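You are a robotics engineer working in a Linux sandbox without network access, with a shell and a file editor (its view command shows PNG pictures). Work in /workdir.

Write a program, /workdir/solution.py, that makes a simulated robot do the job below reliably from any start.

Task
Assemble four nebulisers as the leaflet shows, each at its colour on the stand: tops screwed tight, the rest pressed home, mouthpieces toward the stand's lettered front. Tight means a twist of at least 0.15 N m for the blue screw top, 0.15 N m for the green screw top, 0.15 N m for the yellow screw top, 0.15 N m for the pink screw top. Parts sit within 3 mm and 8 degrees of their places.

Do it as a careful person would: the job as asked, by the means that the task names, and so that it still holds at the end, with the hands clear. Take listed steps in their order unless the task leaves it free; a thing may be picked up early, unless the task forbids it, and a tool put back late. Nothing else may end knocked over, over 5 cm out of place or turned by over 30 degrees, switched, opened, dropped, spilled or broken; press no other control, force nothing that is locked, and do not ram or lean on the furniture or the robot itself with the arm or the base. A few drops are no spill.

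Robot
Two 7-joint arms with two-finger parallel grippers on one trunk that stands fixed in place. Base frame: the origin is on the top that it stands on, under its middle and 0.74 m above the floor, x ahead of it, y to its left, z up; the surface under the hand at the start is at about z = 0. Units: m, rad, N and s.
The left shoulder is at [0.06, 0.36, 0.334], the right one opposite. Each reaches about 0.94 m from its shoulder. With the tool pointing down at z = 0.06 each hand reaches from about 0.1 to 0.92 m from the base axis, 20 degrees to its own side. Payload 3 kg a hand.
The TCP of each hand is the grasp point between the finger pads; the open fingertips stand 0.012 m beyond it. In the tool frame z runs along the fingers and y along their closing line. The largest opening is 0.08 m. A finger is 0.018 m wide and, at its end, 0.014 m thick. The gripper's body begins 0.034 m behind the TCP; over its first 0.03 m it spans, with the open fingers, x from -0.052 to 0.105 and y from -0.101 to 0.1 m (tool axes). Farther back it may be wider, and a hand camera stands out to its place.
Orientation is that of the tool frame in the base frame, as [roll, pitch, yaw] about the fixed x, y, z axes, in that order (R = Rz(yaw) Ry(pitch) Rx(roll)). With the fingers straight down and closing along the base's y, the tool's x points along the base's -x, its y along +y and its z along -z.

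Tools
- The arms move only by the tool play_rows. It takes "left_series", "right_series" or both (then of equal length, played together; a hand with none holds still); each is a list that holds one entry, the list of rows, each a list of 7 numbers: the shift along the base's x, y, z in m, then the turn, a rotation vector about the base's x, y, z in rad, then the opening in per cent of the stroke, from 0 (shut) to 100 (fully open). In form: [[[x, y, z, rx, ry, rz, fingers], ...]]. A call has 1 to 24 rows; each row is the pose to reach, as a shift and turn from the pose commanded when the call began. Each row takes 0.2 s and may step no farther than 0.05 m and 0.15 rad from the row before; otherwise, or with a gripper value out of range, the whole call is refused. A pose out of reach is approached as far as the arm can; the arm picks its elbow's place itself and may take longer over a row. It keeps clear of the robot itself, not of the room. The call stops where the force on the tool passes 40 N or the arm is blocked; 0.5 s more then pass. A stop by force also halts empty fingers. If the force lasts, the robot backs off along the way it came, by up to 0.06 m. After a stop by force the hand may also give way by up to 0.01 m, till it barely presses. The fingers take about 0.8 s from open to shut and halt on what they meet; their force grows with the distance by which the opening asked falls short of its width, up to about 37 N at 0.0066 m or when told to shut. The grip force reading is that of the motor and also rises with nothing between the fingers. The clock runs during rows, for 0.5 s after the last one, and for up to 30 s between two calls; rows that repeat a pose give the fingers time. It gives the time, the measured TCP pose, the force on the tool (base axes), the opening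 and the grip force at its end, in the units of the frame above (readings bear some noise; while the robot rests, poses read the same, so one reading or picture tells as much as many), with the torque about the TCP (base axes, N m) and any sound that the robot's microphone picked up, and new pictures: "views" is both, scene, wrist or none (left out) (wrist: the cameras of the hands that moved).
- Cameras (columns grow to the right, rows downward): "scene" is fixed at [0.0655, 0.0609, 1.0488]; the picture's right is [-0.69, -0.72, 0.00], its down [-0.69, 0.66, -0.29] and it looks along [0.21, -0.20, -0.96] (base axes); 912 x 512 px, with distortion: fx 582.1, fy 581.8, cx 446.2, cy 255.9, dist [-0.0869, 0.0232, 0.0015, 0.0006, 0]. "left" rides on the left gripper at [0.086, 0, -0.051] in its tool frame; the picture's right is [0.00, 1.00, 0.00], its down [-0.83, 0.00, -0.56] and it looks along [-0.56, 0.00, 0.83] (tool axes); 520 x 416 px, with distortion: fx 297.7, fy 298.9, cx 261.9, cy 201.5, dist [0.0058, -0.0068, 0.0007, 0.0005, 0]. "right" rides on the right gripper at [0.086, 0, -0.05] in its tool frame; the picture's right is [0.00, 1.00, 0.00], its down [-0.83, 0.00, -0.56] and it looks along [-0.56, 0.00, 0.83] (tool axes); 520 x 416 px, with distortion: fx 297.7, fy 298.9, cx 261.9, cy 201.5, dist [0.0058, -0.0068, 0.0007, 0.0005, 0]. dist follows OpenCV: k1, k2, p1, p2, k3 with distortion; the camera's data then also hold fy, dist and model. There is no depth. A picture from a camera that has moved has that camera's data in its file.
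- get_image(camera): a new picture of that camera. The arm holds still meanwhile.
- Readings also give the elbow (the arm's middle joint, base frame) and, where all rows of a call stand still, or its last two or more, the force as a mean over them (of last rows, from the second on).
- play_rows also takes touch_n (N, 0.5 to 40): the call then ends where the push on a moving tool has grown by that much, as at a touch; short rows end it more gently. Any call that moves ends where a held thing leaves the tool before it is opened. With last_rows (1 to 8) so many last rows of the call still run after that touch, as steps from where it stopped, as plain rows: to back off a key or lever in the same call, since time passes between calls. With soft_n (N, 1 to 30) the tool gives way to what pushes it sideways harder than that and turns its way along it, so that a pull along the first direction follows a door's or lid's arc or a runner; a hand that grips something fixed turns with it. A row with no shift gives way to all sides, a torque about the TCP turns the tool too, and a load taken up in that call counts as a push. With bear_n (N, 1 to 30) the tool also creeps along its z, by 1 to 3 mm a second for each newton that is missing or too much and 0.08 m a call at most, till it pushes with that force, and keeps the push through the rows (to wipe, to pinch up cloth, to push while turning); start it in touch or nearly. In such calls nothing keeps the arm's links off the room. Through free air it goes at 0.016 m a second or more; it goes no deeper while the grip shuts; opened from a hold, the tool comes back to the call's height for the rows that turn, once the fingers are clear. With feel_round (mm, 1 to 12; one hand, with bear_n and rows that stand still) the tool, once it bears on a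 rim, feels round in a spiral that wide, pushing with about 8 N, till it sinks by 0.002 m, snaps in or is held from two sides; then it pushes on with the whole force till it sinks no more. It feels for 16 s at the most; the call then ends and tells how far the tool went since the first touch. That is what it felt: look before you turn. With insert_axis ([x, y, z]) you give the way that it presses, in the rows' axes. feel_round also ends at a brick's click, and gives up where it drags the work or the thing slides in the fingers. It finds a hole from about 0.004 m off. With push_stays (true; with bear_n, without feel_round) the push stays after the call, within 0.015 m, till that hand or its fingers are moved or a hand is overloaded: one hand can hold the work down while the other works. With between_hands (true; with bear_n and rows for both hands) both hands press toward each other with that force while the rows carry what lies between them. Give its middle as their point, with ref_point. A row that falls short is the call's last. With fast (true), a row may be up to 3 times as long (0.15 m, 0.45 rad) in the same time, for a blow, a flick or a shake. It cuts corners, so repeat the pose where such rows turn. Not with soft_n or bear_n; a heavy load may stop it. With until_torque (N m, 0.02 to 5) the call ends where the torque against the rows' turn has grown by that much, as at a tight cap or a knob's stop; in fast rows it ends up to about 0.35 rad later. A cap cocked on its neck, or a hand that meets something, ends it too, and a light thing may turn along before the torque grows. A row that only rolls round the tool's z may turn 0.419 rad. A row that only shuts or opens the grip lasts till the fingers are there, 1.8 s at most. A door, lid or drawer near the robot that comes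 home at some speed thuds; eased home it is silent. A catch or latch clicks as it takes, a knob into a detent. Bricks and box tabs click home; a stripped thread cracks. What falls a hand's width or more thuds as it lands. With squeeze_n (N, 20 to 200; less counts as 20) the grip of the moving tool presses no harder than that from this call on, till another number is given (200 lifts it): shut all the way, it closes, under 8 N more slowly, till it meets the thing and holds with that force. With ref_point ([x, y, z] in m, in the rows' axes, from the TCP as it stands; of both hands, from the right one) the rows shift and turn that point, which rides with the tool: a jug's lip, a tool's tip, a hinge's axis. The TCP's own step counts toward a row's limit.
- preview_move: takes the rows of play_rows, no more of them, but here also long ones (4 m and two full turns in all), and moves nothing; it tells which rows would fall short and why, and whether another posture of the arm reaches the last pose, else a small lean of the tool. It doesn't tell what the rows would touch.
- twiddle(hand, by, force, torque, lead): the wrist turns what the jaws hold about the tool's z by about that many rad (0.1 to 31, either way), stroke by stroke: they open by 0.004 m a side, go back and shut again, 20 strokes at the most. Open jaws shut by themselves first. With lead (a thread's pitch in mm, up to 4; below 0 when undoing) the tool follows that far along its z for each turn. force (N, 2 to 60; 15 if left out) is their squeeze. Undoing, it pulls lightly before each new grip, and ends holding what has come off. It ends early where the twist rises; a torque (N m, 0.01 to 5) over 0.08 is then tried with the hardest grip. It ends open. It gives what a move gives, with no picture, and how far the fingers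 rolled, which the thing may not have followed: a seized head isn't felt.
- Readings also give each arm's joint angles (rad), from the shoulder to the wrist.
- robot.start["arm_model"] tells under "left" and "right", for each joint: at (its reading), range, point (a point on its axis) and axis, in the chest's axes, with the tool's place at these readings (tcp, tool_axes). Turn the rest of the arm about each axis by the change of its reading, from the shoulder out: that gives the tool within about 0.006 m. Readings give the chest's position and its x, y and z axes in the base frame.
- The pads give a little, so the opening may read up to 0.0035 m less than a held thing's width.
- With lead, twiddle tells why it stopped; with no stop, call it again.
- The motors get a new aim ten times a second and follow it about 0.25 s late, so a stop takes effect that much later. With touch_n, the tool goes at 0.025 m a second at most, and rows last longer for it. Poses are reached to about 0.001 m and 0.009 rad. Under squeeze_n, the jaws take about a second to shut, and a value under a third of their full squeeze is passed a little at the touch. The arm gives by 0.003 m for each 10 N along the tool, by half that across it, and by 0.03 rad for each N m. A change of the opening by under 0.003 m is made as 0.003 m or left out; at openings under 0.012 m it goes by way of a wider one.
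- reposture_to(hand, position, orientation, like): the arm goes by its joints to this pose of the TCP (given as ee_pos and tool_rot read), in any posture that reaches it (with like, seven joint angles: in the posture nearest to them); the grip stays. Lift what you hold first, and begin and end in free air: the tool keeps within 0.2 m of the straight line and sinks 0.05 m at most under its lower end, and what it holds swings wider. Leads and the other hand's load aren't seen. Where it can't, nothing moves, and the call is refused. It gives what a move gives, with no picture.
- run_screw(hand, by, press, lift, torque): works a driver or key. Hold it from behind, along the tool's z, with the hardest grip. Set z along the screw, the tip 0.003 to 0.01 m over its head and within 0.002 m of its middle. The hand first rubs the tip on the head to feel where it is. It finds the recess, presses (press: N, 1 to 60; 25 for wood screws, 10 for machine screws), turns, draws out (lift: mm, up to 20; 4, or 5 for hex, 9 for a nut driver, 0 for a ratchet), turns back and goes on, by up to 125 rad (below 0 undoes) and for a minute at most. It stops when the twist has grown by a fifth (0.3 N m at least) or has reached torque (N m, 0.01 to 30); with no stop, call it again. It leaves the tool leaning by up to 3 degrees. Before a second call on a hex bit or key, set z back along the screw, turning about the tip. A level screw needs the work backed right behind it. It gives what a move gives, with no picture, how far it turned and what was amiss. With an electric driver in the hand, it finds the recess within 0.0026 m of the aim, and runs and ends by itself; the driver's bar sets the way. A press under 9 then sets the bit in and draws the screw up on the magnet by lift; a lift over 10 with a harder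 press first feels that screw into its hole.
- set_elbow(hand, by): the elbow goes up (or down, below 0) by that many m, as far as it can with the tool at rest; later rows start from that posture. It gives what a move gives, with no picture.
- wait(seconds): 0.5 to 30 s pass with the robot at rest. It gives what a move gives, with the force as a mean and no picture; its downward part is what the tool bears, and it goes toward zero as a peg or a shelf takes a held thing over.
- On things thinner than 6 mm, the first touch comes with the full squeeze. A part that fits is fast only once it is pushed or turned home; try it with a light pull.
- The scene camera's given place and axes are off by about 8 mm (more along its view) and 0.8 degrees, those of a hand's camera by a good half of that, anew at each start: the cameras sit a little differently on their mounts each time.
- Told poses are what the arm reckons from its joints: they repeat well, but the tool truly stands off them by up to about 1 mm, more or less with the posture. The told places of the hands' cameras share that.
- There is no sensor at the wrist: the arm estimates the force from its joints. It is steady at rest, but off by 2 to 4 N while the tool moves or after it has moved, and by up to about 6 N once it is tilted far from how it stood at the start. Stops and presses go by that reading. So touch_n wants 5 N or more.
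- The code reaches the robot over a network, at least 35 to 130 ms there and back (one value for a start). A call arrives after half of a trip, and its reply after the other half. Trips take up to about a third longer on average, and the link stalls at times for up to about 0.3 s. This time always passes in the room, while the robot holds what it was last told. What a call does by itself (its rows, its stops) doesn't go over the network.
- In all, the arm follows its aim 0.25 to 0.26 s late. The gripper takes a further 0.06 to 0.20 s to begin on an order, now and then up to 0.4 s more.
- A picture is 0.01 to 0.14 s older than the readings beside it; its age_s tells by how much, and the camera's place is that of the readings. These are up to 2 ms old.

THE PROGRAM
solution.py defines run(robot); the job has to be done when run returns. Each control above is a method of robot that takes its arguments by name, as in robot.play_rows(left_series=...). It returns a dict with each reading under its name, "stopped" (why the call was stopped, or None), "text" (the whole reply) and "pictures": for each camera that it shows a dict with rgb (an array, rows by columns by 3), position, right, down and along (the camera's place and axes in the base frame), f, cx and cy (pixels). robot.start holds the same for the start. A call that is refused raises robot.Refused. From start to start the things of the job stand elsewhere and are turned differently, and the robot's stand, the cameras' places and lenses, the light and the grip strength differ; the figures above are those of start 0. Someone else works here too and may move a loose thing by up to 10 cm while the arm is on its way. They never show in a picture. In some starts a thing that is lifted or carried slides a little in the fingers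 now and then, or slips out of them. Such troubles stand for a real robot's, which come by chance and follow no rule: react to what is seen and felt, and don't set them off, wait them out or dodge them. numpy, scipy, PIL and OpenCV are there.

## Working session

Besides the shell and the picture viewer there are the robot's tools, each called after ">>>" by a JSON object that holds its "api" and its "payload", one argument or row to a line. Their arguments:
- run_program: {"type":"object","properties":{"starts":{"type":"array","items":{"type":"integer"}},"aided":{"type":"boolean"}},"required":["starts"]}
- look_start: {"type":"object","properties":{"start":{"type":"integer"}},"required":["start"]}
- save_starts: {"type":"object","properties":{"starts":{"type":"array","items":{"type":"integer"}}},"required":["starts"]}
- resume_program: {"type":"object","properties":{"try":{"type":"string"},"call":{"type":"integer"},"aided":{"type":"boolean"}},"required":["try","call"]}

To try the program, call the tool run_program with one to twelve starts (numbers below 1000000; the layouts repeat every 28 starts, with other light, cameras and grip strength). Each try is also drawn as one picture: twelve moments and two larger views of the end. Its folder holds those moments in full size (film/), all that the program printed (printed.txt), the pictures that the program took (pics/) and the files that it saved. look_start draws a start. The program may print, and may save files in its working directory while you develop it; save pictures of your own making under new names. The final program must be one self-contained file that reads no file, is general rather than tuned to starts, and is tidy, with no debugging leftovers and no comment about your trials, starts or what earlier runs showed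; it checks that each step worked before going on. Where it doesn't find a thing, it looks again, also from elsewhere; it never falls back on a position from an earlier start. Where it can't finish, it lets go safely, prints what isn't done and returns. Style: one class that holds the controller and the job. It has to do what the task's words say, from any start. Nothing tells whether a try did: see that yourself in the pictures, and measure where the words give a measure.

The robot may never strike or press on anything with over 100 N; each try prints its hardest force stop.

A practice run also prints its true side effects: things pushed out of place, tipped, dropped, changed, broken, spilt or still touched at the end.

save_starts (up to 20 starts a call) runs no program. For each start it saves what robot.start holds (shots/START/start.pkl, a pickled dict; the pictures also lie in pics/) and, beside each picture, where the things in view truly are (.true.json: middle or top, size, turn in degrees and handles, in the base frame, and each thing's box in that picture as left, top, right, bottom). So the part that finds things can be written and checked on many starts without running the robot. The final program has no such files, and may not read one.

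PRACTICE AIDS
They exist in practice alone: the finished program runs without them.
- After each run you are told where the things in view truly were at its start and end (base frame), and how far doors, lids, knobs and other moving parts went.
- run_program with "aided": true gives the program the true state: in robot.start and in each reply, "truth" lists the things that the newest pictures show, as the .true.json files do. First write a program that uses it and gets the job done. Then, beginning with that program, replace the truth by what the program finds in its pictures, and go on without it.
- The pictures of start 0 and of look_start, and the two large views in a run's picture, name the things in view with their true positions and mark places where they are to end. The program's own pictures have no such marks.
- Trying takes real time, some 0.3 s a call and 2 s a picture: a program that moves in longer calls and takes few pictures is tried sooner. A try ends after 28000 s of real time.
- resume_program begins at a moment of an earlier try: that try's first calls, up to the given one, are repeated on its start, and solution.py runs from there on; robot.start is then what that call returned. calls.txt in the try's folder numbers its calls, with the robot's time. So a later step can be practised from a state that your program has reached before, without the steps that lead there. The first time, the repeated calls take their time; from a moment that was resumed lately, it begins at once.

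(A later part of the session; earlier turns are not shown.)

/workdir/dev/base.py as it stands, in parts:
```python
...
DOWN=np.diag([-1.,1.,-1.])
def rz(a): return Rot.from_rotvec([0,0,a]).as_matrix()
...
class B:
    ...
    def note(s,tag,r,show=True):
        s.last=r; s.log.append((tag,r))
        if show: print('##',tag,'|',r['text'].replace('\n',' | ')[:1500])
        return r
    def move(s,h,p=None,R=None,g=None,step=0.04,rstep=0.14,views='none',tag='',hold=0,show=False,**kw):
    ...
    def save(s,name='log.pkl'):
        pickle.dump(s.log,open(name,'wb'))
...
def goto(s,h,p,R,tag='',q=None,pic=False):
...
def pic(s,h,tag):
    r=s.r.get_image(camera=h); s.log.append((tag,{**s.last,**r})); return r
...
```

View /workdir/dev/a.png

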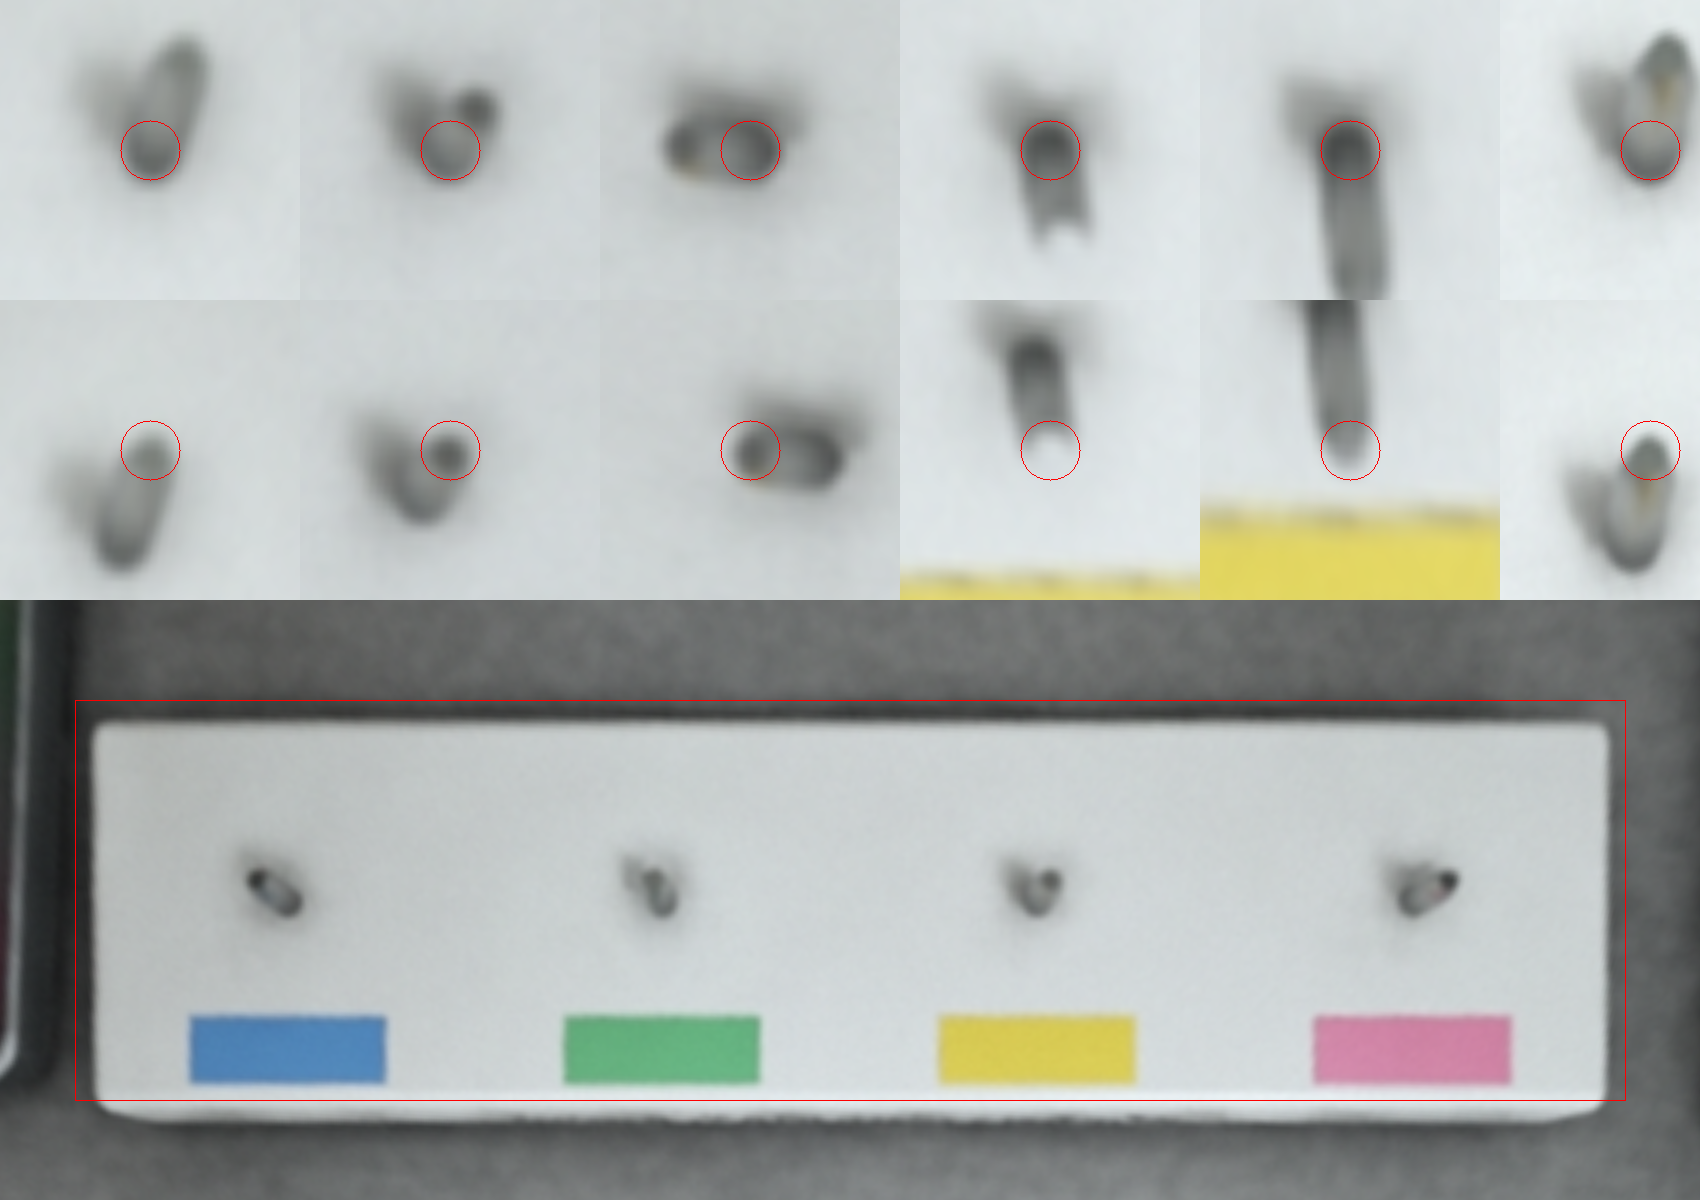

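```bash
cd /workdir; cat >> dev/base.py <<'E'
def shift(s,h,d=(0,0,0),w=(0,0,0),g=None,n=1,hold=0,tag='',views='none',show=False,**kw):
    if g is not None: s.grip[h]=g
    rows=[[*map(float,np.array(d)*i/n),*map(float,np.array(w)*i/n),float(s.grip[h])] for i in range(1,n+1)]
    r=s.r.play_rows(**{h+'_series':[rows+[rows[-1]]*hold]},views=views,**kw); s.note(tag,r)
    s.brief(h,tag,r); return r
def brief(s,h,tag,r):
    ex={k:v for k,v in r.items() if not k.startswith(('left','right','chest')) and k not in('text','pictures','truth','time') and v is not None}
    print(' ',tag,'t',r['time'],np.round(np.array(r[h+'_ee_pos'])*1000,1),'F',r[h+'_contact_force'],'T',r[h+'_torque'],'w',r[h+'_grip_width'],r[h+'_finger_force'],ex if ex else '')
def truth(s,h,near=None,tag='truth'):
    r=s.pic(h,tag)
    for t in r.get('truth',[]):
        if near is None or np.hypot(*(np.array(t['centre'][:2])-near[:2]))<0.03 or 'stand' in t['name']: print('    TRUE',t['name'],t['centre'],t['yaw'],t['tilt'],t['foot_top_z'])
B.shift=shift; B.brief=brief; B.truth=truth
def peg(i): return np.array([0.2797,0.0598])+(i-1.5)*0.075*np.array([np.cos(np.radians(-87.63)),np.sin(np.radians(-87.63))])
def pick(b,h,p,z,g,R,sq=200):
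    b.goto(h,[*p,0.12],R,tag='above'); b.move(h,g=g)
    b.move(h,[*p,z],R,step=0.02); b.move(h,[*p,z],R)
    b.shift(h,g=0,tag='grip',squeeze_n=sq)
    b.move(h,[*p,0.15],R)
def probe(b,h,P,z,R,n,fmax=28,st=0.001):
    b.goto(h,[*P,max(0.16,z+0.03)],R,tag='over'); b.move(h,[*P,z],R,step=0.02); b.move(h,[*P,z],R)
    for i in range(n):
        r=b.shift(h,(0,0,-st),tag='dn%d'%i)
        if abs(r[h+'_contact_force'][2])>fmax or r['stopped']: break
E
cat > dev/e4.py <<'E'
def run(robot):
    b=B(robot); h='right'
    R=rz(np.pi/2)@DOWN; P=peg(1)
    pick(b,h,(0.355,-0.235),0.036,65,R)
    probe(b,h,P,0.069,R,30)
    b.shift(h,(0,0,0.006),tag='relax'); b.shift(h,g=65); b.move(h,[*P,0.12],R); b.truth(h,P)
    pick(b,h,(0.355,-0.355),0.046,50,R)
    probe(b,h,P,0.108,R,45,fmax=15)
    b.truth(h,P)
    b.shift(h,(0,0,0.003),tag='relax'); b.shift(h,g=50); b.move(h,[*P,0.12],R); b.truth(h,P)
    b.shift(h,g=0)
    for i in range(45):
        r=b.shift(h,(0,0,-0.001 if i else -0.025),tag='push%d'%i)
        if abs(r[h+'_contact_force'][2])>28 or r['stopped']: break
    b.move(h,[*P,0.13],R,g=60); b.truth(h,P)
    pick(b,h,(0.43,-0.295),0.037,60,R)
    probe(b,h,P,0.102,R,25,fmax=12)
    b.truth(h,P)
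    b.save()
E
cat dev/base.py dev/e4.py > solution.py
```

```text
(no output)
```

>>> {"api": "run_program", "payload": {
  "starts": [1],
  "aided": true
}}

```text
start 1: the program ran to its end; ended at 119 s after 128 calls; force stops 0; side effects: neb top green is still touched; picture: runs/007_start1/film.png
truly, at the start (base frame, m): nebuliser stand middle [0.277, 0.06, 0.017], turned -88.0 degrees; jet cone middle [0.193, -0.297, 0.019], turned -142.0 degrees; jet cone middle [0.28, 0.455, 0.023], turned -90.0 degrees; jet cone middle [0.355, -0.355, 0.023], turned -90.0 degrees; jet cone middle [0.355, 0.335, 0.023], turned -90.0 degrees; blue nebuliser cup middle [0.355, 0.395, 0.025], turned -90.0 degrees; blue screw top middle [0.43, 0.395, 0.024], turned -90.0 degrees; blue valve chamber middle [0.43, -0.175, 0.024], turned -90.0 degrees; blue mouthpiece middle [0.273, 0.335, 0.03], turned -90.0 degrees; green nebuliser cup middle [0.355, -0.235, 0.025], turned -90.0 degrees; green screw top middle [0.43, -0.295, 0.024], turned -90.0 degrees; green valve chamber middle [0.355, 0.275, 0.024], turned -90.0 degrees; green mouthpiece middle [0.268, -0.174, 0.017], turned 43.0 degrees; yellow nebuliser cup middle [0.43, 0.335, 0.025], turned -90.0 degrees; yellow screw top middle [0.28, 0.395, 0.024], turned -90.0 degrees; yellow valve chamber middle [0.355, -0.175, 0.024], turned -90.0 degrees
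truly, at the end (base frame, m): nebuliser stand middle [0.277, 0.06, 0.017], turned -88.0 degrees; jet cone middle [0.193, -0.297, 0.019], turned -142.0 degrees; jet cone middle [0.28, 0.455, 0.023], turned -90.0 degrees; jet cone middle [0.355, 0.335, 0.023], turned -90.0 degrees; blue nebuliser cup middle [0.355, 0.395, 0.025], turned -90.0 degrees; blue screw top middle [0.43, 0.395, 0.024], turned -90.0 degrees; blue mouthpiece middle [0.273, 0.335, 0.03], turned -90.0 degrees; green nebuliser cup middle [0.277, 0.098, 0.043], turned -90.0 degrees; green screw top middle [0.277, 0.098, 0.076], turned -90.0 degrees; green valve chamber middle [0.355, 0.275, 0.024], turned -90.0 degrees; green mouthpiece middle [0.268, -0.174, 0.017], turned 43.0 degrees; yellow nebuliser cup middle [0.43, 0.335, 0.025], turned -90.0 degrees; yellow screw top middle [0.28, 0.395, 0.024], turned -90.0 degrees; pink nebuliser cup middle [0.26, -0.3, 0.025], turned 169.0 degrees; pink screw top middle [0.28, -0.235, 0.024], turned -90.0 degrees; pink valve chamber middle [0.28, 0.275, 0.024], turned -90.0 degrees
ngles: [0.698, 0.349, 0.394, 2.368, -0.295, 0.459, -0.239] | right_elbow: [0.1769, -0.2201, 0.6049] | right joints allow a turn about the tool's z of: [3.142, -3.84] | chest position: [0.0, 0.0, 0.334] | chest axes: [[1.0, 0.0, 0.0001], [0.0, 1.0, 0.0], [-0.0001, 0.0, 1.0]]
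  dn14 t 117.7 [277.5  97.5  90.7] F [-5.8, 1.3, 7.2] T [0.09, -0.22, -0.02] w 0.0209 40.7 
## dn15 | time: 118.5 | left_ee_pos: [0.4875, 0.4621, 0.2649] | left_tool_rot: [-3.141, 0.0, 3.14] | left_contact_force: [-0.6, -1.6, -0.9] | left_torque: [0.14, -0.08, 0.06] | left_grip_width: 0.08 | left_finger_force: 0.0 | left_joint angles: [-0.274, -0.234, 0.04, 2.519, 0.012, 0.857, -0.244] | left_elbow: [0.0669, 0.3589, 0.661] | right_ee_pos: [0.2776, 0.0975, 0.0907] | right_tool_rot: [-3.14, 0.005, -1.567] | right_contact_force: [-6.3, 0.5, 9.8] | right_torque: [0.07, -0.23, -0.01] | right_grip_width: 0.0209 | right_finger_force: 41.6 | right_joint angles: [0.7, 0.349, 0.393, 2.368, -0.295, 0.459, -0.239] | right_elbow: [0.1769, -0.2201, 0.6049] | right joints allow a turn about the tool's z of: [3.142, -3.84] | chest position: [0.0, 0.0, 0.334] | chest axes: [[1.0, 0.0, 0.0001], [0.0, 1.0, 0.0], [-0.0001, 0.0, 1.0]]
  dn15 t 118.5 [277.6  97.5  90.7] F [-6.3, 0.5, 9.8] T [0.07, -0.23, -0.01] w 0.0209 41.6 
## dn16 | time: 119.2 | left_ee_pos: [0.4875, 0.4621, 0.2649] | left_tool_rot: [-3.141, 0.0, 3.14] | left_contact_force: [-0.6, -1.6, -0.8] | left_torque: [0.14, -0.07, 0.06] | left_grip_width: 0.08 | left_finger_force: 0.0 | left_joint angles: [-0.274, -0.234, 0.04, 2.519, 0.012, 0.857, -0.244] | left_elbow: [0.0669, 0.3589, 0.661] | right_ee_pos: [0.2776, 0.0976, 0.0907] | right_tool_rot: [-3.14, 0.005, -1.567] | right_contact_force: [-7.0, -0.4, 12.3] | right_torque: [0.03, -0.24, -0.02] | right_grip_width: 0.0209 | right_finger_force: 41.5 | right_joint angles: [0.7, 0.349, 0.393, 2.368, -0.297, 0.461, -0.237] | right_elbow: [0.1769, -0.2201, 0.6049] | right joints allow a turn about the tool's z of: [3.142, -3.84] | chest position: [0.0, 0.0, 0.334] | chest axes: [[1.0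, 0.0, 0.0001], [0.0, 1.0, 0.0], [-0.0001, 0.0, 1.0]]
  dn16 t 119.2 [277.6  97.6  90.7] F [-7.0, -0.4, 12.3] T [0.03, -0.24, -0.02] w 0.0209 41.5 
    TRUE nebuliser stand [0.277, 0.06, 0.017] -88.0 0 [0.0, 0.035]
    TRUE jet cone [0.278, 0.098, 0.059] -89.0 0 [0.04, 0.078]
    TRUE green nebuliser cup [0.277, 0.098, 0.043] -90.0 0 [0.022, 0.063]
    TRUE green screw top [0.277, 0.098, 0.076] -90.0 0 [0.056, 0.096]
```

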